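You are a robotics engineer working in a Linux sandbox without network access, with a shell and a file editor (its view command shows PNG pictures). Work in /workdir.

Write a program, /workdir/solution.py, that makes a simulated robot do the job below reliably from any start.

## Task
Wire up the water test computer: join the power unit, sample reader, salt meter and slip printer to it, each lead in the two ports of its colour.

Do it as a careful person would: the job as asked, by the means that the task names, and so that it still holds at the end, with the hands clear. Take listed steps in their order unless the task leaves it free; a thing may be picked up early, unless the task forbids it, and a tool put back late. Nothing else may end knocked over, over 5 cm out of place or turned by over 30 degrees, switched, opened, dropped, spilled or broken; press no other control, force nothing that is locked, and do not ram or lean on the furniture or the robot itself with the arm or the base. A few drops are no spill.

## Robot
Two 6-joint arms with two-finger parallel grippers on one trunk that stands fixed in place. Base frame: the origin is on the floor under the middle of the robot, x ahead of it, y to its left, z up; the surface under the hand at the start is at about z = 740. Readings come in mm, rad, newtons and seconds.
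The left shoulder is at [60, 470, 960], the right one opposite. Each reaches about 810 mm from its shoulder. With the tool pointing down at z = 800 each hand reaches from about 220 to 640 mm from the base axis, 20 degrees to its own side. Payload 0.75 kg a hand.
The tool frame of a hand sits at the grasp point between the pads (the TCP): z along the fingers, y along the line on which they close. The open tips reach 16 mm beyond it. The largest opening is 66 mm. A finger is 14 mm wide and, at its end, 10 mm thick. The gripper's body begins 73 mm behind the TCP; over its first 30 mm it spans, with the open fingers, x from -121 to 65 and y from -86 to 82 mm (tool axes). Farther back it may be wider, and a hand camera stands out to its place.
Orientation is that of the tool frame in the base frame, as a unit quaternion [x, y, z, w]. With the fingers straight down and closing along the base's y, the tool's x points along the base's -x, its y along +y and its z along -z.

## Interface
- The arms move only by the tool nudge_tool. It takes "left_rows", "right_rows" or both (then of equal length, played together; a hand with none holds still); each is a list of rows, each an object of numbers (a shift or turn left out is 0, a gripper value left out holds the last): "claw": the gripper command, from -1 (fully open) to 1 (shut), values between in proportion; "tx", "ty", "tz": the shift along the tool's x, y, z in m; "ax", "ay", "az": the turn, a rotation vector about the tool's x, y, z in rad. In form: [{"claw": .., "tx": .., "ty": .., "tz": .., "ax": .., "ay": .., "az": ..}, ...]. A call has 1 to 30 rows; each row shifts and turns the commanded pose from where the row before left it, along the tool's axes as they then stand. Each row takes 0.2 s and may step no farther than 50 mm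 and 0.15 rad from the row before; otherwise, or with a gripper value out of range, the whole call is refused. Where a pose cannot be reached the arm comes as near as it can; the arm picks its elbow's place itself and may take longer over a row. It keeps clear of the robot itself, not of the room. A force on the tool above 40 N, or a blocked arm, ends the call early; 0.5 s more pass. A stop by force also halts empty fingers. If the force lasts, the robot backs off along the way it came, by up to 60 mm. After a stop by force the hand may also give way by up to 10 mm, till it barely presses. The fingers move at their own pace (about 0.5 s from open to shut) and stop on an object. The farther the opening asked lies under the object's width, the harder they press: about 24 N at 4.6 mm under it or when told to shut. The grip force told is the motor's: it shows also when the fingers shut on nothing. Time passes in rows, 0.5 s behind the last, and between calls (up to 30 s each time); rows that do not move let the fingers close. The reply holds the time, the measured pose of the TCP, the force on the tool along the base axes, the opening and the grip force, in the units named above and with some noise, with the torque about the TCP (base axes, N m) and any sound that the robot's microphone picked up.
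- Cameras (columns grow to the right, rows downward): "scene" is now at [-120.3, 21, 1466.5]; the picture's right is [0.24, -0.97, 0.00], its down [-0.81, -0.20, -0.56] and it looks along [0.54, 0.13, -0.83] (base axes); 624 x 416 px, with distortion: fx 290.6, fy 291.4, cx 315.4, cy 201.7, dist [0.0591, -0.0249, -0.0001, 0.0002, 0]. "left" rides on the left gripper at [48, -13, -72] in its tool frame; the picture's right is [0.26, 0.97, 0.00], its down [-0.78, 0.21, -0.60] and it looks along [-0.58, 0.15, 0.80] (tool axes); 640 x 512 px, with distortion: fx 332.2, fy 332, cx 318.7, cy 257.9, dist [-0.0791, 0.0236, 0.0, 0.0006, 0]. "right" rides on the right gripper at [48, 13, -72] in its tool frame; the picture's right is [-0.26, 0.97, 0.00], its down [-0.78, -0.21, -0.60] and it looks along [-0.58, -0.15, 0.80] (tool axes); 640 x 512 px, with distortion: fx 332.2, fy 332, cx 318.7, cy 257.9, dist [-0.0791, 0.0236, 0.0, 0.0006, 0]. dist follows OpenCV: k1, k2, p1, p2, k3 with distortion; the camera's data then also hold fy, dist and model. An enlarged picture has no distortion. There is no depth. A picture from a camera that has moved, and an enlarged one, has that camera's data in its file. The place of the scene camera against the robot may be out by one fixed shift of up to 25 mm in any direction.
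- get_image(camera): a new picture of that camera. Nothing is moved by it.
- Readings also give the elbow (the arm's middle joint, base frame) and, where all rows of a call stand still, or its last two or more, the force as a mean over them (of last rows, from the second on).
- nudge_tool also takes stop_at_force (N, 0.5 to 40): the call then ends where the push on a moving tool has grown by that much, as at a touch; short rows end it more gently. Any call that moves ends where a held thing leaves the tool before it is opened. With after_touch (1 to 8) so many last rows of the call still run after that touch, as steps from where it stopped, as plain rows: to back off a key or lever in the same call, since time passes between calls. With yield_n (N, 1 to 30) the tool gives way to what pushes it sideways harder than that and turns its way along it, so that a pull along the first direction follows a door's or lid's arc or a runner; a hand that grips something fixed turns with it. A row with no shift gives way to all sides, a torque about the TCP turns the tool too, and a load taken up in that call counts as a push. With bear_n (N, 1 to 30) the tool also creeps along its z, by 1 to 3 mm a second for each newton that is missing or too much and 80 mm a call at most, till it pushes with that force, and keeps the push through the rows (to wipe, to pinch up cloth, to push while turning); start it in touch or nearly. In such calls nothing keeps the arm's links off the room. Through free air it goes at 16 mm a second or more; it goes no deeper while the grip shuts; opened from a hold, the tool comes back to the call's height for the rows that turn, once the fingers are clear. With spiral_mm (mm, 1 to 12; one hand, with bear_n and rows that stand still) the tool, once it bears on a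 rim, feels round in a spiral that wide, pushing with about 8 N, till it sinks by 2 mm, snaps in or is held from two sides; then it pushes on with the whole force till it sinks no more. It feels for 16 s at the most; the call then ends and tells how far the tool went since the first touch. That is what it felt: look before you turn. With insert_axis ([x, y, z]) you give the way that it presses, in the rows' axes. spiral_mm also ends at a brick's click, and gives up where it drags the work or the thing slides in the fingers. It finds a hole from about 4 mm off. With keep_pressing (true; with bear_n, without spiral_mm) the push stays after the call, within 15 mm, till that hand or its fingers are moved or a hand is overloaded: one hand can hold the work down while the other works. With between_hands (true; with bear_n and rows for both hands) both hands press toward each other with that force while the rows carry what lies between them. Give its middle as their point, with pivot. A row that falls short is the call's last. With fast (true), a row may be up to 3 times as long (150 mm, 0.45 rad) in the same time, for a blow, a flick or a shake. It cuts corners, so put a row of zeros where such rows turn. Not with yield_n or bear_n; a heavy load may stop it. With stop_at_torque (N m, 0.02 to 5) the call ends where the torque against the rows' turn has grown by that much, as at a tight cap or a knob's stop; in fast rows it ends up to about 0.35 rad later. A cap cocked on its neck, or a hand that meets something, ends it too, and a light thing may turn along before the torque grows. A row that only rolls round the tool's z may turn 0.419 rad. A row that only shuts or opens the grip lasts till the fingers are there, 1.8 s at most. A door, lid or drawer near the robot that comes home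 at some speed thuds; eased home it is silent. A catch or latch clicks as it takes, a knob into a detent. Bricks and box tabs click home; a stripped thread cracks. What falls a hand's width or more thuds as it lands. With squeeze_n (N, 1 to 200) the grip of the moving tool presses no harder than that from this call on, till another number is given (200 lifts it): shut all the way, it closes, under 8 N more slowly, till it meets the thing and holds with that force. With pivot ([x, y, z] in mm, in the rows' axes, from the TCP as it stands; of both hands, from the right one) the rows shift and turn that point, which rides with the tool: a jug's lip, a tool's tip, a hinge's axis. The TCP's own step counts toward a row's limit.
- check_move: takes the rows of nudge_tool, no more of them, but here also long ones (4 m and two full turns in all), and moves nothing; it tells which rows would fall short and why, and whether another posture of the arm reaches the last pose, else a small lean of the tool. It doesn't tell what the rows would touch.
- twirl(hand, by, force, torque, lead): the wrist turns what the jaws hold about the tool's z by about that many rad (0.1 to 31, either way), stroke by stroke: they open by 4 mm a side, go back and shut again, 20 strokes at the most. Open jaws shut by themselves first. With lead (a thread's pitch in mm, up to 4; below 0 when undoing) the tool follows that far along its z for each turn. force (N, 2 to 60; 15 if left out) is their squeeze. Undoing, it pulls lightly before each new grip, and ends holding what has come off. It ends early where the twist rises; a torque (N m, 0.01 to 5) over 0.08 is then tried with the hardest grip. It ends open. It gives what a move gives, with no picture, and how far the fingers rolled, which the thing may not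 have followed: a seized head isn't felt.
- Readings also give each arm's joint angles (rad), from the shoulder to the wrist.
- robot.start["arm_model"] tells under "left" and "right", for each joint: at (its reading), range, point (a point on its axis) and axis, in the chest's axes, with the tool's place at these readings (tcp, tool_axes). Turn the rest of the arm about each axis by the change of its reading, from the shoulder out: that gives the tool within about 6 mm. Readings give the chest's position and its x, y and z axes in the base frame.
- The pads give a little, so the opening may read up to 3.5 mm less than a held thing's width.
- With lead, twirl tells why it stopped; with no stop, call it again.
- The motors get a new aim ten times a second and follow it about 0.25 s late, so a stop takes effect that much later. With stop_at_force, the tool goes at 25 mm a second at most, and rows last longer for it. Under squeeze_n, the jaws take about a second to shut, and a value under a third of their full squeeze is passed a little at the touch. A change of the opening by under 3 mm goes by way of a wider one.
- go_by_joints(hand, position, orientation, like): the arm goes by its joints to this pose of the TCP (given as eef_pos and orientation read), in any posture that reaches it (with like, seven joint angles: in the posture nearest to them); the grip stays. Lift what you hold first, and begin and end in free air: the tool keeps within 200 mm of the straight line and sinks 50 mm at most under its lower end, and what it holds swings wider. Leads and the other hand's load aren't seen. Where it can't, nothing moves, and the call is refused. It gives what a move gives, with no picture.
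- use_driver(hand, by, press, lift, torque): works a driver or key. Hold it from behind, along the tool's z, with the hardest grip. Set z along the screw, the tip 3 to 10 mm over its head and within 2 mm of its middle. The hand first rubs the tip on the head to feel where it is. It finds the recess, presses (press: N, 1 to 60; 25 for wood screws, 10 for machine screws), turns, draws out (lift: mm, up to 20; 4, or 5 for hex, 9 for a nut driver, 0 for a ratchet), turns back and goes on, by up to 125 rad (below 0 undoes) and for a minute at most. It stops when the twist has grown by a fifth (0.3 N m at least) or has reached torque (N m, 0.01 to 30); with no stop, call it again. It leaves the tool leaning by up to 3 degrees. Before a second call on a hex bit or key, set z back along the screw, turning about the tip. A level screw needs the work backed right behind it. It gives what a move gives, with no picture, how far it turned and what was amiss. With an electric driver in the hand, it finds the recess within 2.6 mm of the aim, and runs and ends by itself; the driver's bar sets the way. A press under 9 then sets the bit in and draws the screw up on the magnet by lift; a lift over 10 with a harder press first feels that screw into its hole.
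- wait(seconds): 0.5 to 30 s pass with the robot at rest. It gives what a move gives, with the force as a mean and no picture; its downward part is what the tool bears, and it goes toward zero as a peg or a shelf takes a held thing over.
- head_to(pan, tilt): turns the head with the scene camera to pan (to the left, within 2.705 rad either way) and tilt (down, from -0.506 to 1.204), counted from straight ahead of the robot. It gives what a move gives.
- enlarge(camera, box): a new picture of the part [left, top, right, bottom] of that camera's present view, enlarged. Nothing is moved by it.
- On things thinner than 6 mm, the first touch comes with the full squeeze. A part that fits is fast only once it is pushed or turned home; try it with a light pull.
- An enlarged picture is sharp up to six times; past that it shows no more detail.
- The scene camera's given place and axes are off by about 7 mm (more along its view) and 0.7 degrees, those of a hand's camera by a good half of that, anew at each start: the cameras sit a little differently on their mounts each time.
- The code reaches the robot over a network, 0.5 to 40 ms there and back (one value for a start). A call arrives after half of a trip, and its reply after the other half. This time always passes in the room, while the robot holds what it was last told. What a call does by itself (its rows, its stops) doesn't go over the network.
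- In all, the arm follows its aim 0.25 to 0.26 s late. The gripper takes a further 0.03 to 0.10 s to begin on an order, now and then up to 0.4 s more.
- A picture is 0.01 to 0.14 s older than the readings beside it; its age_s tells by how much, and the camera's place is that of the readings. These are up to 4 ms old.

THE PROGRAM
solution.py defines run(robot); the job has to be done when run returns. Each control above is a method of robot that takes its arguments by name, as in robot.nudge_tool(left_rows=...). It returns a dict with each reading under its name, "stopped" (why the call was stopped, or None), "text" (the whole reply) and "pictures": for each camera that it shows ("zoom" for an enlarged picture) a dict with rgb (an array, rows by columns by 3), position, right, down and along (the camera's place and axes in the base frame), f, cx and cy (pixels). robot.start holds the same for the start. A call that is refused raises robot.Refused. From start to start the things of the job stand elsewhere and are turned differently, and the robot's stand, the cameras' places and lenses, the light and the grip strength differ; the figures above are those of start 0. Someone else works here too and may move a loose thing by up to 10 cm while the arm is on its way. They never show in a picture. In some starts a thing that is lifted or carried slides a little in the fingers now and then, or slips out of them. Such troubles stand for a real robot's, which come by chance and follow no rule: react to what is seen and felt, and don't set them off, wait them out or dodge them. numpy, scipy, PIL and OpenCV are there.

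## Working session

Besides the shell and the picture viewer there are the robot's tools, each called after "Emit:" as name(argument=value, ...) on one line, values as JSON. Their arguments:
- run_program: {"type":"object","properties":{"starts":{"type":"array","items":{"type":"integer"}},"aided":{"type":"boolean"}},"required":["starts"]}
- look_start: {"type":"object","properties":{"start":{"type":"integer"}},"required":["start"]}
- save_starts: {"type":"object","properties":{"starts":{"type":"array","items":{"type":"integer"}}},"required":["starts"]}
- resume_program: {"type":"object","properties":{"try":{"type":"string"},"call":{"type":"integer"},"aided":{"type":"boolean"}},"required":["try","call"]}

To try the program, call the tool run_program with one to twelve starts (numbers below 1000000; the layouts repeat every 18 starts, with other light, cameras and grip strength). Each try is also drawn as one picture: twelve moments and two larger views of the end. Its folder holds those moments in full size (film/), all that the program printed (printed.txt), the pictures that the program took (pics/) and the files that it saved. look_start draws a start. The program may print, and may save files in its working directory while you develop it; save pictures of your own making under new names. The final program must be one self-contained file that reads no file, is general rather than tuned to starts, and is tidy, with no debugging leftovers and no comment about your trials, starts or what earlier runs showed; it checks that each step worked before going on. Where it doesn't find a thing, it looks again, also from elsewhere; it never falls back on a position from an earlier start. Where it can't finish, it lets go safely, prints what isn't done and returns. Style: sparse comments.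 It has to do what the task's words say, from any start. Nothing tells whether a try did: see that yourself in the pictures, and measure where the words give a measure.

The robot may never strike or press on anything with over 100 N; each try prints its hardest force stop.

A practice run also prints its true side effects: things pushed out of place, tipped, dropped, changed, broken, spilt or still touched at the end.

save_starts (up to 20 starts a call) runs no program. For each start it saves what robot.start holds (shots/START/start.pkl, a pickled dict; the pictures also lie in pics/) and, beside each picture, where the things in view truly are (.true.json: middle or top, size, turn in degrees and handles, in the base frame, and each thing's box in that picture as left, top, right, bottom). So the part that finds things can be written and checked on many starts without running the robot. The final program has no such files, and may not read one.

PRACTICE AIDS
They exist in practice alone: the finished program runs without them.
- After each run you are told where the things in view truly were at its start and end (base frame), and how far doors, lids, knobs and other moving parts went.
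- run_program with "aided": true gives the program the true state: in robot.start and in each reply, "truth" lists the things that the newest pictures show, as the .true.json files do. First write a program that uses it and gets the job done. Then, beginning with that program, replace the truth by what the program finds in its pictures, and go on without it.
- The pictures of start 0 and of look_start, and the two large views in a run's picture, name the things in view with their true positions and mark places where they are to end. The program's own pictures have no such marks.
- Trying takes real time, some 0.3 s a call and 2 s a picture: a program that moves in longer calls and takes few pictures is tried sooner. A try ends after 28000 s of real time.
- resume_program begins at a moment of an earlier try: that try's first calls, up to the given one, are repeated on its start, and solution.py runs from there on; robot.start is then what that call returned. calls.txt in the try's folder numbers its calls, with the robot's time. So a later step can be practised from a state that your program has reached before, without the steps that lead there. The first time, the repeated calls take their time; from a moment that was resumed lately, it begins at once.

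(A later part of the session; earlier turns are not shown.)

```bash
cd /workdir; cat src/a_geom.py src/c_arm.py src/d_bench.py
```

```text
"""Wires up the water test computer: eight plugs into the ports of their colours."""
import itertools

import cv2
import numpy as np
from scipy import ndimage
from scipy.spatial.transform import Rotation

TABLE = 740.0
DEVICES = {"black": "power unit", "blue": "sample reader", "red": "salt meter", "yellow": "slip printer"}
COLOURS = tuple(DEVICES)
DEVICE_TOP = {"black": 826, "blue": 843, "red": 820, "yellow": 870}
COMPUTER_TOP = 815
# The plate that the arms stand on.
PLATE_FRONT, PLATE_UNDERSIDE, PLATE_TOP = 181, 790, 850

# Plug frame: origin in the middle of the body, x toward the pin, z up.
BODY = np.array([15.0, 9.0, 7.5])
BODY_ROUND = 2.9
BOOT = ((-15.0, 4.87), (-25.0, 3.13))
PIN = {"black": (10.0, 2.3, 2.3), "red": (14.0, 1.8, 1.8), "blue": (9.0, 6.0, 2.3), "yellow": (13.0, 6.0, 4.0)}
FLAT_PINS = ("blue", "yellow")

# Port frame: origin in the middle of the hole's mouth, x into the device, z up.
DISC = 15.0
PORT_HEIGHT = 40.0
HOLE = {"black": (3.2, 3.2), "red": (2.2, 2.2), "blue": (6.5, 2.8), "yellow": (6.5, 4.5)}

# Finger corners as (x, outward from the pad, z) in the tool frame: at the tip, and 40 mm behind it.
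FINGER = np.array([[5, 0, 16], [-5, 0, 16], [5, 1.5, 16], [-5, 1.5, 16],
                   [12.8, 3.7, -24], [-19, 3.7, -24], [12.8, 19.5, -24], [-12.8, 19.5, -24]])
HAND = np.array([(x, y, z) for z, xs in ((-73, np.linspace(-121, 65, 13)), (-125, (-121, 75)))
                 for x in xs for y in (-86, -30, 30, 86)])

# Points round a lying plug that the fingers may pass, by (x, y, z) in its frame.
AROUND = np.stack(np.meshgrid(np.arange(-30, 40.0), np.arange(-14, 15), np.arange(0, 31, 5), indexing="ij"), -1)

# Points at a lead's height all over the table.
MAP_STEP = 1.5
MAP = np.stack(np.meshgrid(np.arange(100, 620, MAP_STEP), np.arange(-600, 660, MAP_STEP), [TABLE + 3], indexing="ij"), -1)[:, :, 0]


class Trouble(Exception):
    """A step did not work out."""


def pose(position=(0, 0, 0), axes=None):
    T = np.eye(4)
    T[:3, 3] = position
    if axes is not None:
        T[:3, :3] = axes
    return T


def turn(x=0.0, y=0.0, z=0.0):
    return pose(axes=Rotation.from_euler("xyz", [x, y, z], degrees=True).as_matrix())


def shift(x=0.0, y=0.0, z=0.0):
    return pose((x, y, z))


def inv(T):
    return pose(-T[:3, :3].T @ T[:3, 3], T[:3, :3].T)


def apply(T, points):
    if T.ndim > 2:
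        return points @ T[:, :3, :3].transpose(0, 2, 1) + T[:, None, :3, 3]
    return np.asarray(points, float) @ T[:3, :3].T + T[:3, 3]


def to_vector(T):
    return np.r_[T[:3, 3], Rotation.from_matrix(T[:3, :3]).as_rotvec()]


def from_vector(v):
    return pose(v[:3], Rotation.from_rotvec(v[3:]).as_matrix())


def heading(T):
    return np.degrees(np.arctan2(T[..., 1, 0], T[..., 0, 0]))


def wrap(degrees):
    return (degrees + 180) % 360 - 180


def unit(v):
    return v / np.maximum(np.linalg.norm(v, axis=-1, keepdims=True), 1e-9)


def hand_axes(yaw, tilt):
    """Fingers down, leaning forward by tilt toward the heading yaw."""
    return turn(z=yaw) @ turn(y=180 - tilt)


def ring(count):
    angles = np.arange(count) * 2 * np.pi / count
    return np.column_stack([np.cos(angles), np.sin(angles)])


def corners(half):
    return np.array(list(itertools.product((-1, 1), repeat=3))) * np.asarray(half, float)


def raised(T, height):
    return shift(z=height) @ T


def level(T):
    return pose(T[:3, 3]) @ turn(z=heading(T))


def on_the_table(plug):
    return raised(plug, TABLE + BODY[2] - plug[2, 3])


def distance(a, b):
    return np.linalg.norm(a[..., :3, 3] - b[..., :3, 3], axis=-1)


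def excess(x):
    return np.maximum(x, 0) ** 2


PARK = (290, 480, 980)
CRUISE, HIGH, OVERHEAD, LANE = 818.0, 965.0, 885.0, 65.0
# Of each joint, in N mm per rad.
STIFFNESS = 1000 * np.array([160, 165, 300, 110, 180, 90])


class Arm:
    """One arm: kinematics, moves that allow for the joints' friction, and its camera."""

    def __init__(self, robot, side):
        self.robot, self.side = robot, side
        self.sign = 1 if side == "left" else -1
        model, chest = robot.start["arm_model"][side], np.array(robot.start["chest position"])
        self.used = [i for i, axis in enumerate(model["axis"]) if np.any(axis)]
        self.zero, self.limits, self.axes, self.points = (
            np.array(model[key], float)[self.used] for key in ("at", "range", "axis", "point"))
        self.axes, self.points = unit(self.axes), self.points + chest
        self.zero_tool = pose(model["tcp"] + chest, Rotation.from_matrix(np.transpose(model["tool_axes"])).as_matrix())
        self.links = np.linalg.norm(np.diff([*self.points[[1, 2, 4]], self.zero_tool[:3, 3]], axis=0), axis=1)
        self.lens = robot.start["pictures"][side]
        self.mount = None
        # From the scene camera's frame to the frame of this arm's readings.
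        self.frame = np.eye(4)
        self.front = np.inf
        # The held plug's pose in the tool frame; where it lay, and its colour.
        self.held, self.taken = None, None
        self.snapped = False
        self.read(robot.start)
        self.command = self.tool

    def forward(self, joints):
        T, axes, points = np.eye(4), [], []
        for axis, point, angle in zip(self.axes, self.points, joints - self.zero):
            axes.append(T[:3, :3] @ axis)
            points.append(apply(T, point))
            R = cv2.Rodrigues(axis * angle)[0]
            T = T @ pose(point - R @ point, R)
        T = T @ self.zero_tool
        return T, np.vstack([np.cross(axes, T[:3, 3] - points).T, np.transpose(axes)])

    def solve(self, target, seed=None):
        """Joint angles for a tool pose, and by how many mm they miss it."""
        joints = np.array(self.joints if seed is None else seed, float)
        weight = np.repeat([1, 200], 3)
        for _ in range(40):
            T, J = self.forward(joints)
            miss = np.r_[target[:3, 3] - T[:3, 3], cv2.Rodrigues(target[:3, :3] @ T[:3, :3].T)[0].ravel()] * weight
            if np.linalg.norm(miss) < 0.01:
                break
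            J = J * weight[:, None]
            step = J.T @ np.linalg.solve(J @ J.T + 9 * np.eye(6), miss)
            joints = np.clip(joints + step * min(1, 0.4 / np.abs(step).max()), *self.limits.T)
        return joints, np.linalg.norm(miss)

    def stretch(self, tools):
        """The wrist's distance from the shoulder, as a share of the most that it can be."""
        wrist = tools[..., :3, 3] - self.links[2] * tools[..., :3, 2]
        return np.linalg.norm(wrist - self.points[1], axis=-1) / self.links[:2].sum()

    def strain(self, tools):
        """How awkward these tool poses are for the joints and for the plate that the arms stand on."""
        upper, fore, hand = self.links
        along = tools[:, :3, 2]
        way = tools[:, :3, 3] - hand * along - self.points[1]
        span, out = np.linalg.norm(way, axis=1), unit(way * [1, 1, 0])
        slope = np.arcsin(way[:, 2] / span) - np.arccos(np.clip((span ** 2 + fore ** 2 - upper ** 2) / (2 * span * fore), -1, 1))
        outward, sideways = np.sum(along * out, 1), np.abs(np.cross(out, along)[:, 2])
        ahead = outward * np.cos(slope) + along[:, 2] * np.sin(slope)
        bend = outward * np.sin(slope) - along[:, 2] * np.cos(slope)
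        yaw = wrap(heading(tools) + 180)
        roll = np.maximum(np.abs(yaw - np.degrees(np.arctan2(out[:, 1], out[:, 0]))), np.abs(yaw) + 20)
        body = apply(tools, HAND)
        plate = np.minimum(PLATE_FRONT + 9 - body[..., 0], PLATE_TOP - body[..., 2]).max(1)
        plate = np.maximum(plate, 2 * (PLATE_FRONT + 9 - apply(tools, fingers(62))[..., 0].min(1)))
        return (excess((self.stretch(tools) - 0.92) / 0.018) + excess((0.3 - bend - 0.5 * sideways) / 0.08)
                + excess((-0.2 - ahead) / 0.06) + excess((roll - 105) / 14) + excess(plate / 5))

    def read(self, reply):
        self.tool = pose(reply[self.side + "_eef_pos"], Rotation.from_quat(reply[self.side + "_orientation"]).as_matrix())
        self.width, self.force = reply[self.side + "_width"], np.array(reply[self.side + "_ft_force"])
        self.joints = self.solve(self.tool, np.array(reply[self.side + "_joint angles"])[self.used])[0]

    def lead(self):
        """How far each joint's command is ahead of the joint."""
        return self.solve(self.command)[0] - self.joints

    def band(self, tool):
        """The leads (falling, rising) within which friction keeps each joint still."""
        reach = np.linalg.norm(tool[:2, 3] - self.points[1, :2])
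        return np.array([[-3, -13 - 0.032 * reach, -8, -2.7, -5, -3], [3, 7, 6, 2.7, 5, 3]]) / 1000

    def rows(self, path, pace=25.0):
        rows, last = [], self.command
        for target in path:
            start, swing = last, to_vector(inv(last) @ target)[3:]
            way = target[:3, 3] - start[:3, 3]
            count = int(max(np.linalg.norm(way) / pace, np.linalg.norm(swing) / max(0.12, pace / 400))) + 1
            for share in np.arange(1, count + 1) / count:
                now = pose(start[:3, 3] + share * way, start[:3, :3] @ Rotation.from_rotvec(share * swing).as_matrix())
                step = to_vector(inv(last) @ now) / [1000, 1000, 1000, 1, 1, 1]
                rows.append(dict(zip(("tx", "ty", "tz", "ax", "ay", "az"), step.tolist())))
                last = now
        return rows

    def can_follow(self, path):
        try:
            return "fall short" not in self.robot.check_move(**{self.side + "_rows": self.rows(path, 250)[:30]})["text"]
        except self.robot.Refused:
            return False

    def send(self, rows, **options):
        try:
            reply = self.robot.nudge_tool(**{self.side + "_rows": rows}, **options)
        except self.robot.Refused as refusal:
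            raise Trouble(f"the {self.side} arm refused a move: {refusal}")
        self.read(reply)
        self.snapped |= "snap" in "".join(line for line in reply["text"].splitlines() if "heard" in line)
        if reply["stopped"] or "commanded pose" in reply["text"]:
            self.command = self.tool
        if self.held is not None and self.width < 11:
            self.held = None
            raise Trouble("the plug slipped out of the fingers")
        return reply["stopped"]

    def drive(self, path, pace=25.0, opening=None, rest=0):
        """Commands these poses in turn, as they are."""
        rows = self.rows(path, pace) + [{}] * rest
        if opening is not None:
            rows[0]["claw"] = 1 - opening / 33
        self.command = path[-1]
        for first in range(0, len(rows), 30):
            stopped = self.send(rows[first:first + 30])
            if stopped:
                raise Trouble(f"the {self.side} arm was stopped: {stopped}")

    def move(self, *targets, pace=25.0, opening=None, rest=0, free=True):
        """Moves through these poses, commanding each joint beyond its goal by its friction band."""
        path, goal, lead = [], self.joints, self.lead()
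        for target in targets:
            before, goal = goal, self.solve(target, goal)[0]
            band = self.band(target)
            lead = np.where(np.abs(goal - before) < 0.0008, np.clip(lead, *band), np.where(goal > before, band[1], band[0]))
            path.append(target @ inv(self.forward(goal)[0]) @ self.forward(goal + lead)[0])
        self.drive(path, pace, opening, rest)
        if distance(self.tool, targets[-1]) > 30:
            self.command = self.tool
            raise Trouble(f"the {self.side} arm fell short")
        if free:
            # The true command is never told; what the joints did shows where it must be.
            lead, way = self.lead(), self.joints - before
            moved = (np.abs(way) > 0.003) & (way * (goal - before) > 0)
            likely = np.where(moved, np.where(way > 0, band[1], band[0]), np.clip(lead, *band))
            self.command = (self.command @ inv(self.forward(self.joints + lead)[0])
                            @ self.forward(self.joints + lead + 0.75 * (likely - lead))[0])

    def press(self, target, force):
        """Pushes with this force from this pose. A mere step ahead would push along the line from the shoulder."""
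        goal = self.solve(target)[0]
        T, J = self.forward(goal)
        band = self.band(target)
        way = np.linalg.lstsq(J, np.r_[force, 0, 0, 0], rcond=None)[0]
        lead = np.where(way > 0, band[1], band[0]) + J[:3].T @ force / STIFFNESS
        self.drive([target @ inv(T) @ self.forward(goal + lead)[0]], pace=8, rest=2)

    def above(self, T, height):
        """The pose raised to this height, or as far toward it as is easy for the arm."""
        poses = np.array([raised(T, max(0, z - T[2, 3])) for z in np.linspace(CRUISE, height, 8)])
        strain = self.strain(poses)
        return poses[np.flatnonzero(strain < strain[0] + 2)[-1]]

    def travel(self, target, opening=None, height=CRUISE):
        """Goes there at a height that clears the leads, and along a lane that clears the devices."""
        ends = [self.above(T, height) for T in (self.tool, target)]
        lane = []
        if abs(target[1, 3] - self.tool[1, 3]) > 25:
            for T in ends:
                T = shift(min(0, self.front - LANE - T[0, 3])) @ T
                body = apply(T, HAND)
                lane.append(raised(T, np.max(OVERHEAD - body[body[:, 0] > self.front - 10, 2], initial=0)))
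        path = [self.tool]
        for T in (ends[0], *lane, ends[1]):
            if min(distance(T, path[-1]), distance(T, target)) > 4:
                path.append(T)
        self.move(*path[1:], target, pace=35, opening=opening)

    def park(self):
        home = pose(np.multiply(PARK, (1, self.sign, 1))) @ hand_axes(0, 0)
        if distance(self.tool, home) > 25:
            self.travel(home)

    def grip(self, opening):
        if opening:
            self.held = None
        return self.send([{"claw": 1 - opening / 33}])

    def loosen(self):
        """Opens the fingers just enough to clear what they hold."""
        self.grip(float(np.clip(self.width + 13, 30, 66)))

    def picture(self, box):
        return self.robot.enlarge(camera=self.side, box=[int(v) for v in box])["pictures"]["zoom"]

    def calibrate(self):
        """Finds where the camera truly sits from how it sees the fingers against the table."""
        best = -1
        for yaw in (0, -45, 45):
            self.move(pose((330, 200 * self.sign, 905)) @ hand_axes(yaw, -10), pace=40, opening=34)
            shots = []
            for opening in (34, 66):
                self.grip(opening)
                view = View(self.picture((120, 80, 520, 400)))
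                view.camera = inv(self.tool) @ view.given
                shots.append((view, self.width))
            mount, support = fit_mount(shots)
            note("calibration", self.side, support, to_vector(inv(view.camera) @ mount))
            if support > best:
                best, self.mount = support, mount
            if best > 0.85:
                return

    def look(self, point, radius):
        """A view round this point, so many mm to each side, with the fingers masked."""
        c = apply(inv(self.tool @ self.mount), point)
        size = np.array(self.lens["rgb"].shape[1::-1])
        scale = self.lens["f"] / max(c[2], 30)
        half = size / 2 * np.clip(2 * radius * scale / size[1], 1 / 6, 1)
        middle = np.clip(c[:2] * scale + [self.lens["cx"], self.lens["cy"]], half, size - half)
        view = View(self.picture(np.r_[middle - half, middle + half]), self.tool @ self.mount)
        view.hide_fingers(self.tool, self.width)
        return view


LEAD, SIDE_ROOM, PENNED = 440.0, 55.0, 40.0
# How far before the devices a plug still lies safely on the table.
DEEPEST = 225.0


class Port:
    def __init__(self, colour, place):
        self.colour, self.place = colour, place
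        self.on_computer = self.filled = False
        self.failures = self.waits = 0
        # Spots where its plug was laid down to be gripped anew.
        self.relays = []
        # How many ports were filled when its plug was last left under a lead.
        self.left_at = None
        self.plug = self.insertion = None
        self.last_plug = place

    def __str__(self):
        return f"the {self.colour} port of the {'computer' if self.on_computer else DEVICES[self.colour]}"


class Bench:
    """What the cameras show of ports and leads, in the scene camera's frame."""

    def __init__(self, robot, arms):
        self.robot, self.arms = robot, arms
        self.ports, self.views, self.loose = [], [], {}
        # What the hand cameras saw from close by: (colour, pose, whether a plug lay there).
        self.sightings = []

    def ports_of(self, colour):
        return sorted((p for p in self.ports if p.colour == colour), key=lambda p: p.place[1, 3])

    def filled(self):
        return sum(p.filled for p in self.ports)

    def depth(self, points):
        """How far behind the devices' faces these points lie."""
        xs, ys = np.transpose([p.place[:2, 3] for p in self.ports])
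        return points[..., 0] - xs[np.argmin(np.abs(points[..., 1:2] - ys), -1)]

    def on_table(self, points):
        ys, depth = [p.place[1, 3] for p in self.ports], self.depth(points)
        return (depth < -18) & (depth > -360) & (points[..., 1] > min(ys) - 170) & (points[..., 1] < max(ys) + 200)

    def intrusion(self, ports, points):
        """By how many mm a plug lying at these points is in the way of leads in these ports."""
        worst = np.full(points.shape[:-1], -SIDE_ROOM)
        for colour in {p.colour for p in ports}:
            ends = np.array([p.place[:2, 3] for p in ports if p.colour == colour])
            (x, y), half = ends.mean(0), np.ptp(ends[:, 1]) / 2
            aside = np.abs(points[..., 1] - y)
            # A lead that is in at both ends hangs as half an ellipse.
            bow = (2 * LEAD / np.pi - half) * np.sqrt(np.maximum(1 - (aside / (half + 45)) ** 2, 0)) * (half > 0)
            worst = np.maximum(worst, np.minimum(half + SIDE_ROOM - aside, 85 + np.maximum(bow, 80) - x + points[..., 0]))
        return worst

    def hemming(self, point):
        """By how many mm a plug lying there is within the reach of finished leads."""
        return self.intrusion([port for port in self.ports if all(p.filled for p in self.ports_of(port.colour))], point)

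    def crowding(self, tools):
        """How close the hand comes to table, devices and seated plugs in these tool poses."""
        body = apply(tools, HAND)
        room = body[..., 2] - TABLE - 12
        for port in self.ports:
            x, y = np.moveaxis(body[..., :2] - port.place[:2, 3], -1, 0)
            half, top = (50, COMPUTER_TOP) if port.on_computer else (80, DEVICE_TOP[port.colour])
            top = np.where(port.on_computer & (x > 95), 1020, np.minimum(top, 845 + x))
            room = np.where((np.abs(y) < half) & (x > -10), np.minimum(room, body[..., 2] - top), room)
            if port.filled:
                room = np.where((np.abs(y) < 32) & (x > -55), np.minimum(room, body[..., 2] - 785), room)
        return excess((15 - room.min(1)) / 5) + excess((self.depth(apply(tools, fingers(30))).max(1) + 8) / 2.5)

    def scene_views(self, x, ys=(390, 30, -330), half=(84, 56)):
        for arm in self.arms:
            arm.park()
        middles = self.scene.project([[x, y, TABLE] for y in ys])
        boxes = np.clip(np.hstack([middles - half, middles + half]), 0, np.tile(self.scene.size, 2))
        return [View(self.robot.enlarge(camera="scene", box=[int(v) for v in box])["pictures"]["zoom"]) for box in boxes]

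    def hand_views(self, stands):
        """Views from above the table's near side, from each (sideways offset, tilt) of each arm."""
        views = []
        for arm in self.arms:
            for y, tilt in stands:
                arm.move(pose((285, y * arm.sign, 935)) @ hand_axes(0, tilt), pace=45, opening=66)
                views.append(arm.look(arm.tool[:3, 3], 500))
                views[-1].camera = inv(arm.frame) @ views[-1].camera
                views[-1].hide_plate(42)
            arm.park()
        return views

    def find_ports(self):
        found, views = {}, []
        for attempt in range(4):
            if attempt < 3:
                self.robot.head_to(pan=0.03 + 0.05 * attempt, tilt=0.95 - 0.04 * attempt)
                self.scene = View(self.robot.get_image(camera="scene")["pictures"]["scene"])
                views += self.scene_views(520) if attempt == 0 else self.scene_views(540, range(-450, 600, 200), (60, 40))
            else:
                views += self.hand_views(((400, 0), (200, 0)))
            found = {c: distinct([f for view in views for f in search_ports(view, c) if f[0] > 0.85], 70) for c in COLOURS}
            if all(len(pair) >= 2 for pair in found.values()):
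                break
        self.ports = [Port(c, place) for c, pair in found.items() if len(pair) >= 2 for _, place in pair[:2]]
        if not self.ports:
            raise Trouble("no pair of ports was found")
        middle = np.median([p.place[1, 3] for p in self.ports])
        for colour in {p.colour for p in self.ports}:
            min(self.ports_of(colour), key=lambda p: abs(p.place[1, 3] - middle)).on_computer = True
        self.set_lanes()
        note("ports", [p.place for p in self.ports])

    def set_lanes(self):
        for arm in self.arms:
            arm.front = min(p.place[0, 3] for p in self.ports) + arm.frame[0, 3]

    def check_ports(self):
        """Follows ports that have moved, and notices plugs that have come out."""
        for colour in COLOURS:
            free = distinct([f for view in self.views for f in search_ports(view, colour)], 30)
            for port in self.ports_of(colour):
                score, place = max((f for f in free if distance(f[1], port.place) < 125), key=lambda f: f[0], default=(0, None))
                if port.filled and score > 0.96: note("filled port scores", str(port), score)
                if score > 1.1:
                    if port.filled: note("CAME OUT", str(port))
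                    port.filled = False
                    if distance(place, port.place) > 6:
                        note("PORT MOVED", str(port), place)
                        port.place = pose(place[:3, 3], port.place[:3, :3])

    def find_plugs(self, views, colour):
        seated = [p.place[:3, 3] for p in self.ports_of(colour) if p.filled]
        allowed = lambda p: self.on_table(p) and all(np.linalg.norm(p - end) < 560 for end in seated)
        astray = lambda plug: max(min(distance(plug, p.place) for p in self.ports_of(colour)) - 300, 0) / 1000
        found = distinct([(score - astray(plug), plug) for view in views for score, plug in search_plugs(view, colour, allowed)], 28)
        for seen_colour, seen, there in self.sightings:
            for k, (score, plug) in enumerate(found):
                if seen_colour == colour and distance(seen, plug) < 20:
                    found[k] = (max(score, 0.75), seen) if there else (score - 0.2, plug)
        return sorted(found, key=lambda f: -f[0])

    def verify(self, colour, plug):
        """Has a hand camera look at what may be a plug."""
        self.sightings.append((colour, plug, False))
        view = self.view_of(plug[:3, 3], 110)
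        view.hide_plate(42)
        found = search_plugs(view, colour, lambda p: np.linalg.norm(p - plug[:3, 3]) < 55)
        note("verify", colour, plug, found[:2])
        if found and found[0][0] > 0.52:
            self.sightings[-1] = colour, pose(plug[:3, 3], found[0][1][:3, :3]), True

    def survey(self):
        """Looks the bench over; where plugs are missing, the hands look too."""
        self.views = self.scene_views(np.median([p.place[0, 3] for p in self.ports]) - 105)
        for view in self.views:
            view.hide_plate()
        self.check_ports()
        self.set_lanes()
        extra = []
        for colour in COLOURS:
            wanted = sum(not p.filled for p in self.ports_of(colour))
            found = self.find_plugs(self.views, colour) if wanted else []
            for score, plug in found[:wanted + 1]:
                known = any(c == colour and distance(seen, plug) < 20 for c, seen, _ in self.sightings)
                if score <= 0.7 and not known and sum(s > 0.7 for s, _ in found) < wanted:
                    self.verify(colour, plug)
                    found = self.find_plugs(self.views, colour)
            if sum(score > 0.7 for score, _ in found) < wanted:
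                extra = extra or self.hand_views(((400, -25), (140, -25)))
                found = self.find_plugs(self.views + extra, colour)
            if wanted: note("loose", colour, found[:3])
            self.loose[colour] = [plug for score, plug in found[:wanted] if score > 0.5]

    def strain(self, arm, tools):
        """How awkward these tool poses are; beyond AWKWARD they are not to be tried."""
        tools = np.reshape(tools, (-1, 4, 4))
        return arm.strain(arm.frame @ tools) + self.crowding(tools)

    def view_of(self, point, radius=500):
        """A hand camera's view that has this point of the table clear of the fingers and of the plate."""
        stands = []
        for arm, yaw, tilt, away in itertools.product(self.arms, range(-60, 61, 20), range(-55, -14, 10), (220, 260, 300)):
            axes = hand_axes(yaw, tilt)
            tool = pose(point - apply(axes @ arm.mount, away * unit(np.array([0, -0.42, 1])))) @ axes
            x, _, z = (tool @ arm.mount)[:3, 3]
            nearest = x - (x - PLATE_FRONT) * (z - TABLE) / (z - PLATE_UNDERSIDE)
            cost = 3 * self.strain(arm, tool)[0] + excess((nearest + 70 - point[0]) / 15) + (300 - away) / 40 + abs(yaw) / 60
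            stands.append((cost, arm, arm.frame @ tool))
        stands.sort(key=lambda stand: stand[0])
        for cost, arm, tool in stands[:10]:
            if arm.can_follow([tool]):
                note("stand", point, cost, arm.side, tool, np.degrees(np.arcsin(np.hypot(*tool[:2, 2]))))
                arm.move(tool, pace=45, opening=66)
                view = arm.look(apply(arm.frame, point), radius)
                view.camera = inv(arm.frame) @ view.camera
                arm.park()
                return view
        raise Trouble("no hand camera reaches over the leads")

    def crossings(self, pair, plugs, plausible):
        """The upper colour at each crossing of two leads behind these plugs, the nearest to the plugs first."""
        bright, dark = sorted(pair, key=lambda colour: colour == "black")
        middle, best = np.mean([plug[:3, 3] for plug in plugs], 0), []
        for back in (170, 90):
            view = self.view_of(np.mean([apply(plug, [-back, 0, 0]) for plug in plugs], 0))
            gaps = search_gaps(view, bright, dark, self.on_table)
            found = [(dark, gap) for gap in gaps]
            found += [(bright, place) for place in search_crossings(view, bright, dark, self.on_table)
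                      if all(np.linalg.norm(place - gap) > 35 for gap in gaps)]
            note("crossings", found)
            if found and plausible(len(found)):
                best = found
                break
            best = best or found
        return [upper for upper, place in sorted(best, key=lambda f: np.linalg.norm(f[1] - middle))]

    def lead_maps(self):
        """Where each colour lies on the table. Pins, shadows and the plate's edge also look black, and are left out."""
        seen = {c: np.max([table_map(view, view.likeness(c)) for view in self.views], 0) > 0.6 for c in COLOURS}
        black = seen.pop("black") & (map_distance(np.any(list(seen.values()), 0)) > 10)
        return dict(seen, black=np.where(MAP[..., 0] < PLATE_FRONT + 85, ndimage.binary_opening(black, np.ones((3, 1))), black))

    def clear_spots(self, plug, colour):
        """Poses at which this plug could be laid down, how much is in the way at each, and over how much it would be swept."""
        seen = self.lead_maps()
        x, y, _ = np.moveaxis(apply(inv(plug), MAP), -1, 0)
        own = seen.pop(colour) & ((np.abs(y) > 40 - 0.25 * x) | (x > 40))
        back = np.median([p.place[0, 3] for p in self.ports]) - MAP[..., 0]
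        taken = np.any([own, *seen.values()], 0) & self.on_table(MAP) & (back < DEEPEST + 45)
        room = map_distance(taken)
        room_at = lambda points: sample_at(room, (points[..., 1::-1] - MAP[0, 0, 1::-1]) / MAP_STEP)
        in_reach = (back < DEEPEST) & (MAP[..., 0] + min(arm.frame[0, 3] for arm in self.arms) > PLATE_FRONT + 48)
        places = MAP[::8, ::12][in_reach[::8, ::12]] * [1, 1, 0] + [0, 0, TABLE + BODY[2]]
        places = places[(self.depth(places) < -65) & self.on_table(places + [0, 120, 0]) & self.on_table(places - [0, 120, 0])]
        # Other leads that the plug, or its lead behind it, would be swept over.
        ways = np.stack([np.linspace(apply(plug, [-back, 0, 0]), places - [0.3 * back, 0, 0], 60) for back in (0, 50, 100)], 1)
        over = np.any((room_at(ways) < 4) & (np.linalg.norm(ways - ways[0], axis=-1) > 12), 0).sum(0)
        spots = np.tile([turn(z=yaw) for yaw in range(-90, 91, 18)], (len(places), 1, 1, 1))
        spots[..., :3, 3] = places[:, None]
        over, spots = np.repeat(over, spots.shape[1]), spots.reshape(-1, 4, 4)
        along = apply(spots, np.array([[-16, 0, 0], [-4, 0, 0], [8, 0, 0], [24, -8, 0], [24, 8, 0]], float))
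        others = [other for plugs in self.loose.values() for other in plugs if distance(other, plug) > 20]
        close = sum(excess((62 - distance(spots, other)) / 7) for other in others)
        return spots, excess((30 - room_at(along).min(1)) / 8) + close + (heading(spots) / 35) ** 2, over
```

```bash
cd /workdir; cat src/e_hands.py
```

```text
STAND_OFF = 50.0
HOME_GAP = 0.95
# Openings read on a plug that lies flat, and on one that lies on its side.
FLAT, ON_SIDE = (15.6, 18.0), (12.5, 15.6)
OPENING = 27
# Places along a plug at which to grip it, and the square mm of leads there that count as none.
PLACES = np.arange(-23, 32, 2.0)
CLEAR = 10.0


def grasp_frame(tilt, flip=0):
    """The tool's pose in the plug's frame."""
    return shift(-1, 0, -2.5) @ hand_axes(flip, tilt) @ shift(z=-16)


def front_edge(grasp):
    """How far forward in the plug's frame the fingers reach, up to the height of a device."""
    return apply(grasp, [[-7, 0, 16], [-28, 0, -44]])[:, 0].max()


def register(bench, arm, near):
    """Ties the arm's frame to the scene camera's by looking at a free port near this y."""
    for port in sorted((p for p in bench.ports if not p.filled), key=lambda p: abs(p.place[1, 3] - near))[:3]:
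        stands = [port.place @ shift(-95, 0, 35) @ hand_axes(0, tilt) for tilt in (20, 35)]
        costs = bench.strain(arm, stands)
        if costs.min() > AWKWARD:
            continue
        arm.travel(arm.frame @ stands[int(costs[0] > costs[1] + 2)], opening=66)
        guess = arm.frame @ port.place
        fit = fit_port(arm.look(guess[:3, 3], 70), port.colour, guess, 40, (30, 30, 30, 5, 5, 10))
        note("register", arm.side, fit.pose[:3, 3] - port.place[:3, 3], fit.support)
        if fit.support > 0.7:
            arm.frame = pose(fit.pose[:3, 3] - port.place[:3, 3])
            port.place = pose(port.place[:3, 3]) @ turn(z=heading(fit.pose))
            return


class Pick:
    """Taking one plug. Poses are in the arm's frame."""

    def __init__(self, bench, arm, colour, guess, grasp):
        self.bench, self.arm, self.colour, self.plug, self.grasp = bench, arm, colour, guess, grasp
        self.limit = max(AWKWARD, self.strain(self.at())[0]) + AWKWARD / 2

    def at(self, x=-1, y=0, z=0):
        return self.plug @ shift(x + 1, y, z) @ self.grasp

    def lying(self):
        """The plug's pose in the scene camera's frame, which knows the table's height better."""
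        return on_the_table(inv(self.arm.frame) @ self.plug)

    def strain(self, *tools):
        return self.bench.strain(self.arm, self.lying() @ inv(self.plug) @ np.array(tools))

    def reaches(self, *tools):
        return self.strain(*tools) < self.limit

    def nearness(self, tool, opening):
        """By how many mm the fingers come closer to the devices than is safe."""
        return max(self.bench.depth(apply(inv(self.arm.frame) @ tool, fingers(opening))).max() + 12, 0)

    def overhead(self):
        """A stand clear of the devices from which the whole plug is in view, however far the hand leans."""
        rise = 18 / max(-self.at()[2, 0], 18 / 55)
        stand = self.at(z=rise) @ shift(z=rise - 55)
        return shift(-self.nearness(stand, 62)) @ stand

    def find(self):
        """Finds the plug from above, and gives the view."""
        bench, arm, guess = self.bench, self.arm, self.plug
        for radius in (70, 160):
            view = arm.look(guess[:3, 3], radius)
            near = lambda p: np.linalg.norm(p - guess[:3, 3]) < 0.7 * radius and bench.on_table(apply(inv(arm.frame), p))
            found = [f for f in search_plugs(view, self.colour, near, guess) if f[0] > 0.5]
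            if found:
                break
        else:
            bench.sightings.append((self.colour, self.lying(), False))
            raise Trouble(f"no {self.colour} plug lies where it was seen")
        score, plug = max(found, key=lambda f: f[0] - distance(f[1], guess) / 250)
        fit = fit_plug(view, self.colour, plug, (6, 6, 6, 4, 4, 10))
        self.plug = level(fit.pose) if fit.support > 0.4 else plug
        note("plug", self.colour, score, fit.support, to_vector(inv(guess) @ fit.pose))
        return view

    def sight(self):
        """Finds the plug from above and from close by.

        Tells along it how many square mm may be in the fingers' way, how many of another lead surely are, and its freer side.
        """
        arm, guess = self.arm, self.plug
        view = self.find()
        if distance(self.plug, guess) > 45 or abs(heading(inv(guess) @ self.plug)) > 70 or not self.reaches(self.at())[0]:
            self.bench.sightings.append((self.colour, self.lying(), True))
            raise Trouble(f"the {self.colour} plug lies otherwise than it seemed")
        from_above, _ = lead_shadow(view, self.colour, self.plug)
        stand = self.at(z=24)
        arm.move(shift(-self.nearness(stand, OPENING)) @ stand, opening=OPENING, rest=2)
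        view = arm.look(self.plug[:3, 3], 42)
        fit = fit_plug(view, self.colour, self.plug, (3, 3, 3, 4, 5, 4))
        if fit.support > 0.4:
            self.plug = level(fit.pose)
        shadow, other = lead_shadow(view, self.colour, self.plug)
        shadow, other = np.minimum(shadow, from_above), other[..., 1:4]
        clutter, cover = (13 * ndimage.uniform_filter1d(mask.sum(1), 13, 0).max(1) for mask in (shadow, other))
        leftward = (shadow[:45].sum((0, 2)) + other[:45].sum((0, 2))) @ AROUND[0, :, 0, 1]
        note("plug2", to_vector(inv(self.plug) @ fit.pose), fit.support, "cover", int(cover[23:40].min()), int(leftward), "clutter", clutter[7:63:4].astype(int).tolist())
        return *(np.interp(PLACES, AROUND[:, 0, 0, 0], area) for area in (clutter, cover)), -1 if leftward > 0 else 1

    def close(self, x, y=0, z=0, wider=0):
        arm, target = self.arm, self.at(x, y, z)
        for opening in OPENING + wider + 2 * abs(y) + np.array([0, 12]):
            arm.move(self.at(x, y, 24), self.at(x, y, z + 4), opening=opening, rest=1)
            arm.move(target, rest=2)
            miss = arm.tool[:3, 3] - target[:3, 3]
            note("miss", miss)
            # A finger that lands on the plug stays 10 mm too high, one that meets the table less.
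            if miss[2] < 8:
                break
        if np.any(np.abs(miss) > (2.2, 2.2, 1.3)):
            arm.move(raised(target, miss[2] * (miss[2] > 4)), rest=2)
        if arm.grip(0):
            arm.grip(opening)
            arm.move(self.at(x, y, 3))
            arm.grip(0)
        note("grip", x, y, arm.width)

    def hold(self):
        """The pads have centred the plug and squared it up."""
        off = to_vector(self.grasp @ inv(self.arm.tool) @ self.plug)
        self.arm.held = inv(self.grasp) @ from_vector(off * [1, 0, 1, 0, 1, 0])
        self.arm.taken = self.lying(), self.colour

    def let_go(self):
        self.arm.loosen()
        self.arm.move(raised(self.arm.tool, 25), self.overhead())
        self.arm.grip(62)

    def draw_back(self, x, veer=0, room=0, back=45):
        """Slides the gripped plug out from under what lies on it, keeping so much room to the plate."""
        ends = [self.plug @ shift(-back * share, 32 * veer * share) @ turn(z=-0.55 * back * veer * share) for share in (1, 0.7, 0.4)]
        ends = [end for end in ends if end[0, 3] > PLATE_FRONT + room] or [shift(40) @ self.plug]
        tool = shift(x + 1, 0, 2) @ self.grasp
        self.plug = next((end for end in ends if self.reaches(end @ tool)[0]), self.plug)
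        self.arm.move(self.plug @ tool, pace=10, free=False)

    def topple(self, side):
        """Tips the gripped plug, which lies on its side, over with one rising finger."""
        arm, start = self.arm, self.arm.tool
        arm.grip(40)
        arm.move(*[pose(side * y * self.plug[:3, 1] + [0, 0, z]) @ start for y, z in ((11, 4), (18, 8), (32, 10))], pace=3, rest=1)

    def drag(self, way):
        """Slides a plug that the fingers cannot get round this way, with their shut tips on its back."""
        arm, axes = self.arm, self.plug[:3, :3]
        for _ in range(2):
            arm.travel(self.overhead(), opening=50)
            self.find()
            self.plug = pose(self.plug[:3, 3], axes)
        arm.grip(0)
        arm.move(self.at(z=15), rest=1)
        for depth in range(0, 13, 3):
            touch = self.at(z=-depth)
            arm.move(touch, pace=5, rest=2, free=False)
            note("drag", arm.tool[:3, 3] - touch[:3, 3], arm.force)
            if arm.tool[2, 3] > touch[2, 3] + 3.5:
                break
        arm.move(pose(way / 2) @ touch, pose(way) @ touch, pace=5, free=False)
        note("dragged", arm.tool[:3, 3] - touch[:3, 3], arm.force)
        arm.move(raised(arm.tool, 40))

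    def take(self, foremost, luck, optional=False):
        """Grips the plug no farther forward than this, free of other leads. An optional plug is left where one lies on it."""
        arm, askew, lower, towed_from, shunned = self.arm, 0, 0, None, np.zeros(len(PLACES))
        # Fingers that do not close square to the plug need more room and may hold it by its edges.
        skew, _, roll = np.abs(self.grasp[:3, 1])
        arm.travel(self.overhead(), opening=62)
        for attempt in range(3 if skew + roll > 0.1 else 7):
            clutter, cover, free_side = self.sight()
            # Near a finished lead, a plug is only shifted sideways: dragged back, it could pull that lead out.
            hemming = self.bench.hemming(self.lying()[:3, 3])
            side, penned = (-1) ** (attempt + luck), hemming > PENNED
            stuck = towed_from is not None and distance(towed_from, self.plug) < 12
            cost = np.maximum(clutter - CLEAR, 0) + np.abs(PLACES + 3) / 8 + (4 + 100 * (penned or stuck)) * (PLACES < -7) + shunned
            tools = [self.at(x) for x in PLACES]
            cost += np.maximum(self.strain(*tools) - AWKWARD, 0) + [(self.nearness(tool, OPENING) / 2) ** 2 for tool in tools]
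            best = np.argmin(cost + 1000 * ((PLACES > foremost) | ~self.reaches(*tools)))
            x, covered = PLACES[best], cover[best] > 2 * CLEAR
            if covered and optional:
                note("LEFT ALONE")
                return arm.move(self.overhead())
            self.close(x, 6 * side * askew, -lower, 24 * skew)
            # A round pin also goes in with its plug on its side.
            narrowest = FLAT[0] if self.colour in FLAT_PINS else ON_SIDE[0]
            flat, beset = narrowest <= arm.width < FLAT[1] + 24 * skew + 12 * roll, covered or clutter[best] > 3 * CLEAR
            askew = int(arm.width > FLAT[1] and clutter[best] < CLEAR)
            short = arm.tool[2, 3] > tools[best][2, 3] + 8
            lower = min(lower + 3 * (arm.width < 3 and not short), 5)
            if flat and x >= -7 and (stuck or not beset or attempt > (0 if penned and not covered else 2)):
                self.hold()
                self.bench.sightings = [s for s in self.bench.sightings if s[0] != self.colour or not s[2]]
                if clutter[PLACES > x].max() > 1.5 * CLEAR and not penned:
                    note("DRAW BACK")
                    self.draw_back(x)
                return
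            towed_from = None
            if x >= -7 and not flat and ON_SIDE[0] < arm.width < ON_SIDE[1]:
                note("TOPPLE")
                self.topple(side)
            elif flat or hemming < 0 and arm.width > 3 and (arm.width < FLAT[1] or attempt > 1):
                note("TOW")
                towed_from = self.plug
                self.draw_back(x, free_side if beset else side * (attempt > 1), 55, 8 if penned else 45)
                shunned[:] = 0
            else:
                shunned += (np.abs(PLACES - x) < 5) * (12 * (arm.width > 3) + 50 * short)
            self.let_go()
        raise Trouble(f"the fingers did not close cleanly on the {self.colour} plug")


def lay_down(arm, spot, height=CRUISE):
    target = arm.frame @ spot @ inv(arm.held)
    arm.travel(raised(target, 10), height=height)
    arm.move(raised(target, -1.5), pace=6, free=False)
    arm.drive([arm.tool])
    arm.loosen()
    arm.move(raised(arm.tool, 40))


class Insertion:
    """Putting the held plug into a port. Places are those of the pin's tip in the port's frame."""

    # Deeper than this, the tip is in the hole and not on the face.
    ENTERED = 4.0

    def __init__(self, bench, arm, port, grasp):
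        self.bench, self.arm, self.port, self.colour, self.grasp = bench, arm, port, port.colour, grasp
        self.place = arm.frame @ port.place
        self.length = PIN[port.colour][0]
        self.pin = shift(BODY[0] + self.length)
        # The joints' friction turns a push outward, so it is aimed inward by this share.
        self.veer = -0.1 * arm.sign
        self.widths, self.body = (FLAT, BODY) if arm.width >= FLAT[0] else (ON_SIDE, BODY[[0, 2, 1]])

    def look(self, point, radius):
        view = self.arm.look(point, radius)
        view.body = self.body
        return view

    def at(self, x, y=0, z=0):
        return self.place @ shift(x, y, z) @ inv(self.arm.held @ self.pin)

    def tip(self):
        return (inv(self.place) @ self.arm.tool @ self.arm.held @ self.pin)[:3, 3]

    def find_port(self):
        """Looks for the port, which may have shifted and turned, from one stand after another."""
        arm, fits = self.arm, []
        for side, radius, reach in ((0, 50, 16), (15, 80, 28), (-15, 80, 28)):
            if side:
                arm.move(self.at(-STAND_OFF, side, -14))
            view = self.look(self.place[:3, 3], radius)
            view.hide_plug(arm.tool @ arm.held, self.colour)
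            for yaw in (0, -15, 15):
                fits.append(fit_port(view, self.colour, self.place @ turn(z=yaw), reach, (reach, reach, reach, 3, 3, 6)))
                note("port", to_vector(inv(self.place) @ fits[-1].pose), fits[-1].support, fits[-1].count)
                if fits[-1].support > 0.85 and fits[-1].count > 60:
                    return fits[-1].pose
        best = max(fits, key=lambda fit: fit.support * min(fit.count, 70))
        if best.support < 0.55:
            raise Trouble(f"{self.port} is not where it was seen")
        return best.pose

    def find_held(self):
        """Finds how the plug sits in the fingers, from lower down if it merges with the disc behind it."""
        arm, found = self.arm, [(0.45, self.arm.held)]
        for lower in (False, True):
            if lower:
                arm.move(self.at(-STAND_OFF - 15, 0, -17))
            plug = arm.tool @ arm.held
            fit = fit_held(self.look(plug[:3, 3], 36), self.colour, plug, search=lower)
            note("held", to_vector(inv(plug) @ fit.pose), fit.support, fit.count)
            found.append((fit.support, inv(arm.tool) @ fit.pose))
            if fit.support > 0.78:
                break
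        return max(found, key=lambda f: f[0])[1]

    def approach(self, height):
        """Goes to the stand-off, and checks there that the plug can go in as it is held."""
        arm, port = self.arm, self.port
        arm.travel(self.at(-STAND_OFF, 0, -5), height=height)
        arm.held = self.find_held()
        self.place = self.find_port()
        port.place = pose(port.place[:3, 3]) @ turn(z=heading(self.place))
        off = to_vector(self.grasp @ arm.held)
        strain = self.bench.strain(arm, port.place @ inv(level(self.place)) @ self.at(self.length))[0]
        # Seen from behind, a plug hides its port.
        tilt = np.degrees(np.arcsin(arm.held[2, 0]))
        askew = max(-off[2] / 7, abs(off[4]) / 0.3, (tilt - 38) / 15) > 1 + port.failures / 4
        note("front edge", front_edge(inv(arm.held)))
        if askew or strain > (2 + port.failures) * AWKWARD or front_edge(inv(arm.held)) > BODY[0] - 2:
            raise Trouble(f"the {self.colour} plug sits badly in the fingers")

    def sight(self):
        """Renews the places of plug and port from one picture of both."""
        arm, gap = self.arm, -self.tip()[0]
        view = self.look(apply(self.place, [-16 - gap / 2, 0, 0]), 34 + gap / 2)
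        plug = arm.tool @ arm.held
        fit = fit_held(view, self.colour, plug)
        if fit.support < 0.4:
            fit = fit_held(view, self.colour, plug, search=True)
        slid = distance(plug @ self.pin, fit.pose @ self.pin)
        note("held", to_vector(inv(plug) @ fit.pose), fit.support, fit.count, slid)
        if fit.support > 0.7 and slid > 1.2:
            arm.held = inv(arm.tool) @ fit.pose
        view.hide_plug(arm.tool @ arm.held, self.colour)
        fit = fit_port(view, self.colour, self.place, 5, (4, 4, 4, 2, 2, 2), 20)
        note("near", to_vector(inv(self.place) @ fit.pose), fit.support, fit.count, "tip", to_vector(inv(fit.pose) @ arm.tool @ arm.held @ self.pin))
        if fit.support < 0.7:
            wide = fit_port(view, self.colour, self.place, 16, (10, 16, 16, 2, 2, 2))
            note("wide", to_vector(inv(self.place) @ wide.pose), wide.support, wide.count)
            fit = wide if wide.support > 0.85 else fit
        if fit.support > 0.55:
            self.place = fit.pose

    def push(self, x, y, z, force=0):
        """A stretched arm's own friction may trip the force stop, which does no harm here."""
        try:
            if force:
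                self.arm.press(self.at(x, y, z), force * self.place[:3, :3] @ [1, self.veer, 0])
            else:
                self.arm.move(self.at(x, y, z), pace=3, rest=2, free=False)
        except Trouble:
            if self.arm.held is None:
                raise

    def enter(self, width):
        """Presses the pin lightly on the face and steers it round the mouth till it goes in."""
        trim, last = np.array([0, 0.4]), np.inf
        for step, aim in enumerate(np.vstack([np.zeros((3, 2)), width * ring(7)[[2, 4, 6, 1, 3, 5, 0]] * [1, 1.3]])):
            x, *across = self.tip()
            if x > min(self.length - 4, 6.5):
                return
            if x < max(self.ENTERED - 0.8, last + 0.3):
                trim = np.clip(0.7 * trim + 0.6 * (aim - across), -3, 3) if step else trim
                across = aim + trim
            self.push(max(x, 0.5) + min(3.4 + 0.3 * step, 5), *across)
            last = x
            note("enter", self.tip(), self.arm.force)

    def seat(self, tries=6):
        """Pushes on along the hole, harder and rocking at each stall, till the plug has snapped in and is home."""
        arm, stalls, after, line = self.arm, 0, 0, self.tip()[1:]
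        while stalls < tries and after < 2:
            x, *across = self.tip()
            if x > self.length + 5 + 2 * arm.snapped or after and x > self.length + 2.5:
                break
            if np.abs(across - line).max() > 4 and not arm.snapped:
                break
            after += arm.snapped
            y, z = across if arm.snapped else (across + line) / 2
            rock = (stalls > 1 and not arm.snapped) * (-1) ** stalls
            self.push(x + 1, y + 0.6 * rock, z, force=8 + stalls * (1 if arm.snapped else 2))
            note("seat", self.tip(), arm.force, arm.snapped)
            stalls += self.tip()[0] < x + 1.0 and not arm.snapped
        if not arm.snapped:
            self.veer = np.clip(self.veer - (self.tip()[1] - line[0]) / 22, -0.5, 0.5)

    def release(self):
        arm = self.arm
        self.port.filled = True
        arm.drive([arm.tool])
        arm.loosen()
        arm.move(raised(arm.tool, 45))

    def run(self, height):
        arm = self.arm
        self.approach(height)
        for attempt in range(3):
            for x in (-22, -8, -1):
                arm.move(self.at(x, 0, 0.3), pace=8, rest=2)
                self.sight()
            arm.snapped = False
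            self.enter(0.7 + 0.55 * attempt)
            self.sight()
            if self.tip()[0] > self.ENTERED and np.abs(self.tip()[1:]).max() < 4:
                self.seat()
            if arm.snapped:
                drift = self.place[:3, 3] - (arm.frame @ self.port.place)[:3, 3]
                arm.frame = pose(np.clip(drift / 2, -3, 3)) @ arm.frame
                self.port.insertion = self
                return self.release()
            note("BACK OUT")
            depth, *across = self.tip()
            # A pin that stalled this early was still on the face, which is farther off than it looked.
            if self.ENTERED < depth < self.ENTERED + 3:
                self.pin = self.pin @ shift(2 - depth)
            self.push(-6, *across)
        raise Trouble(f"the plug did not snap into {self.port}")

    def gap(self, back=0, height=50):
        """Looks from above how far the plug stands off the face, which may have shifted and turned; and how sure that is."""
        arm = self.arm
        for radius, reach, yaws in ((45, 10, [0]), (90, 45, range(-24, 25, 8)), (45, 10, [0, -5, 5])):
            plug = self.place @ shift(-BODY[0])
            stand = plug @ shift(-back) @ self.grasp
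            arm.travel(raised(stand, 50), opening=62)
            if back:
                arm.move(raised(stand, height))
            view = self.look(plug[:3, 3], radius)
            fits = [fit_seated(view, self.colour, self.place @ turn(z=yaw), reach) for yaw in yaws]
            rim, fit = max(fits, key=lambda pair: pair[0].support + pair[1].support)
            gap = max(front_gap(view, rim.pose), -(inv(rim.pose) @ fit.pose)[0, 3] - BODY[0])
            note("inspect", str(self.port), "gap", gap, rim.support, rim.count, fit.support, to_vector(inv(self.place) @ rim.pose), to_vector(inv(rim.pose) @ fit.pose)[1:], height)
            if rim.support > 0.7:
                self.place = pose(rim.pose[:3, 3]) @ turn(z=heading(rim.pose) - heading(self.place)) @ pose(axes=self.place[:3, :3])
            if rim.support > 0.8 and radius < 90:
                return gap, fit.support
        raise Trouble(f"{self.port} is not where it was")

    def inspect(self):
        """Looks whether the plug is still home. If not, presses it home, or takes it away if it hangs by its pin."""
        arm = self.arm
        for attempt in range(3):
            gap, support = self.gap()
            if gap < HOME_GAP + 0.25 * attempt or attempt == 2:
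                return gap < HOME_GAP + 0.5
            self.gap(14, 18)
            hangs = gap > 4.5 and support < 0.45
            pick = Pick(self.bench, arm, self.colour, self.place @ shift(-BODY[0] - min(gap, 8)), self.grasp)
            pick.close(-3 + 2 * attempt, z=-9 if hangs else -3, wider=7)
            if not self.widths[0] <= arm.width < self.widths[1] + 0.5 + 4 * hangs:
                self.port.filled = arm.width > 3 or support > 0.5
                pick.let_go()
                if not self.port.filled:
                    return False
                continue
            self.port.filled = arm.snapped = False
            pick.hold()
            if hangs:
                raise Trouble(f"the plug hung out of {self.port}")
            self.seat(4 + 2 * attempt)
            self.release()


def recover(bench, arm):
    """Lays down whatever is held, clear of devices and leads, and parks the arm."""
    try:
        if arm.held is not None:
            plug = inv(arm.frame) @ level(arm.tool @ arm.held)
            back = shift(min(0, -75 - bench.depth(plug[:3, 3])))
            arm.move(back @ arm.tool, pace=8)
            spots, costs, _ = bench.clear_spots(*arm.taken)
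            costs += (distance(spots, on_the_table(shift(-30) @ back @ plug)) / 45) ** 2
            costs += (wrap(heading(spots) - heading(plug)) / 30) ** 2 + bench.strain(arm, spots @ inv(arm.held))
            lay_down(arm, spots[np.argmin(costs)])
    except Trouble:
        pass
    for _ in range(3):
        try:
            arm.loosen()
            return arm.park()
        except Trouble:
            continue
```

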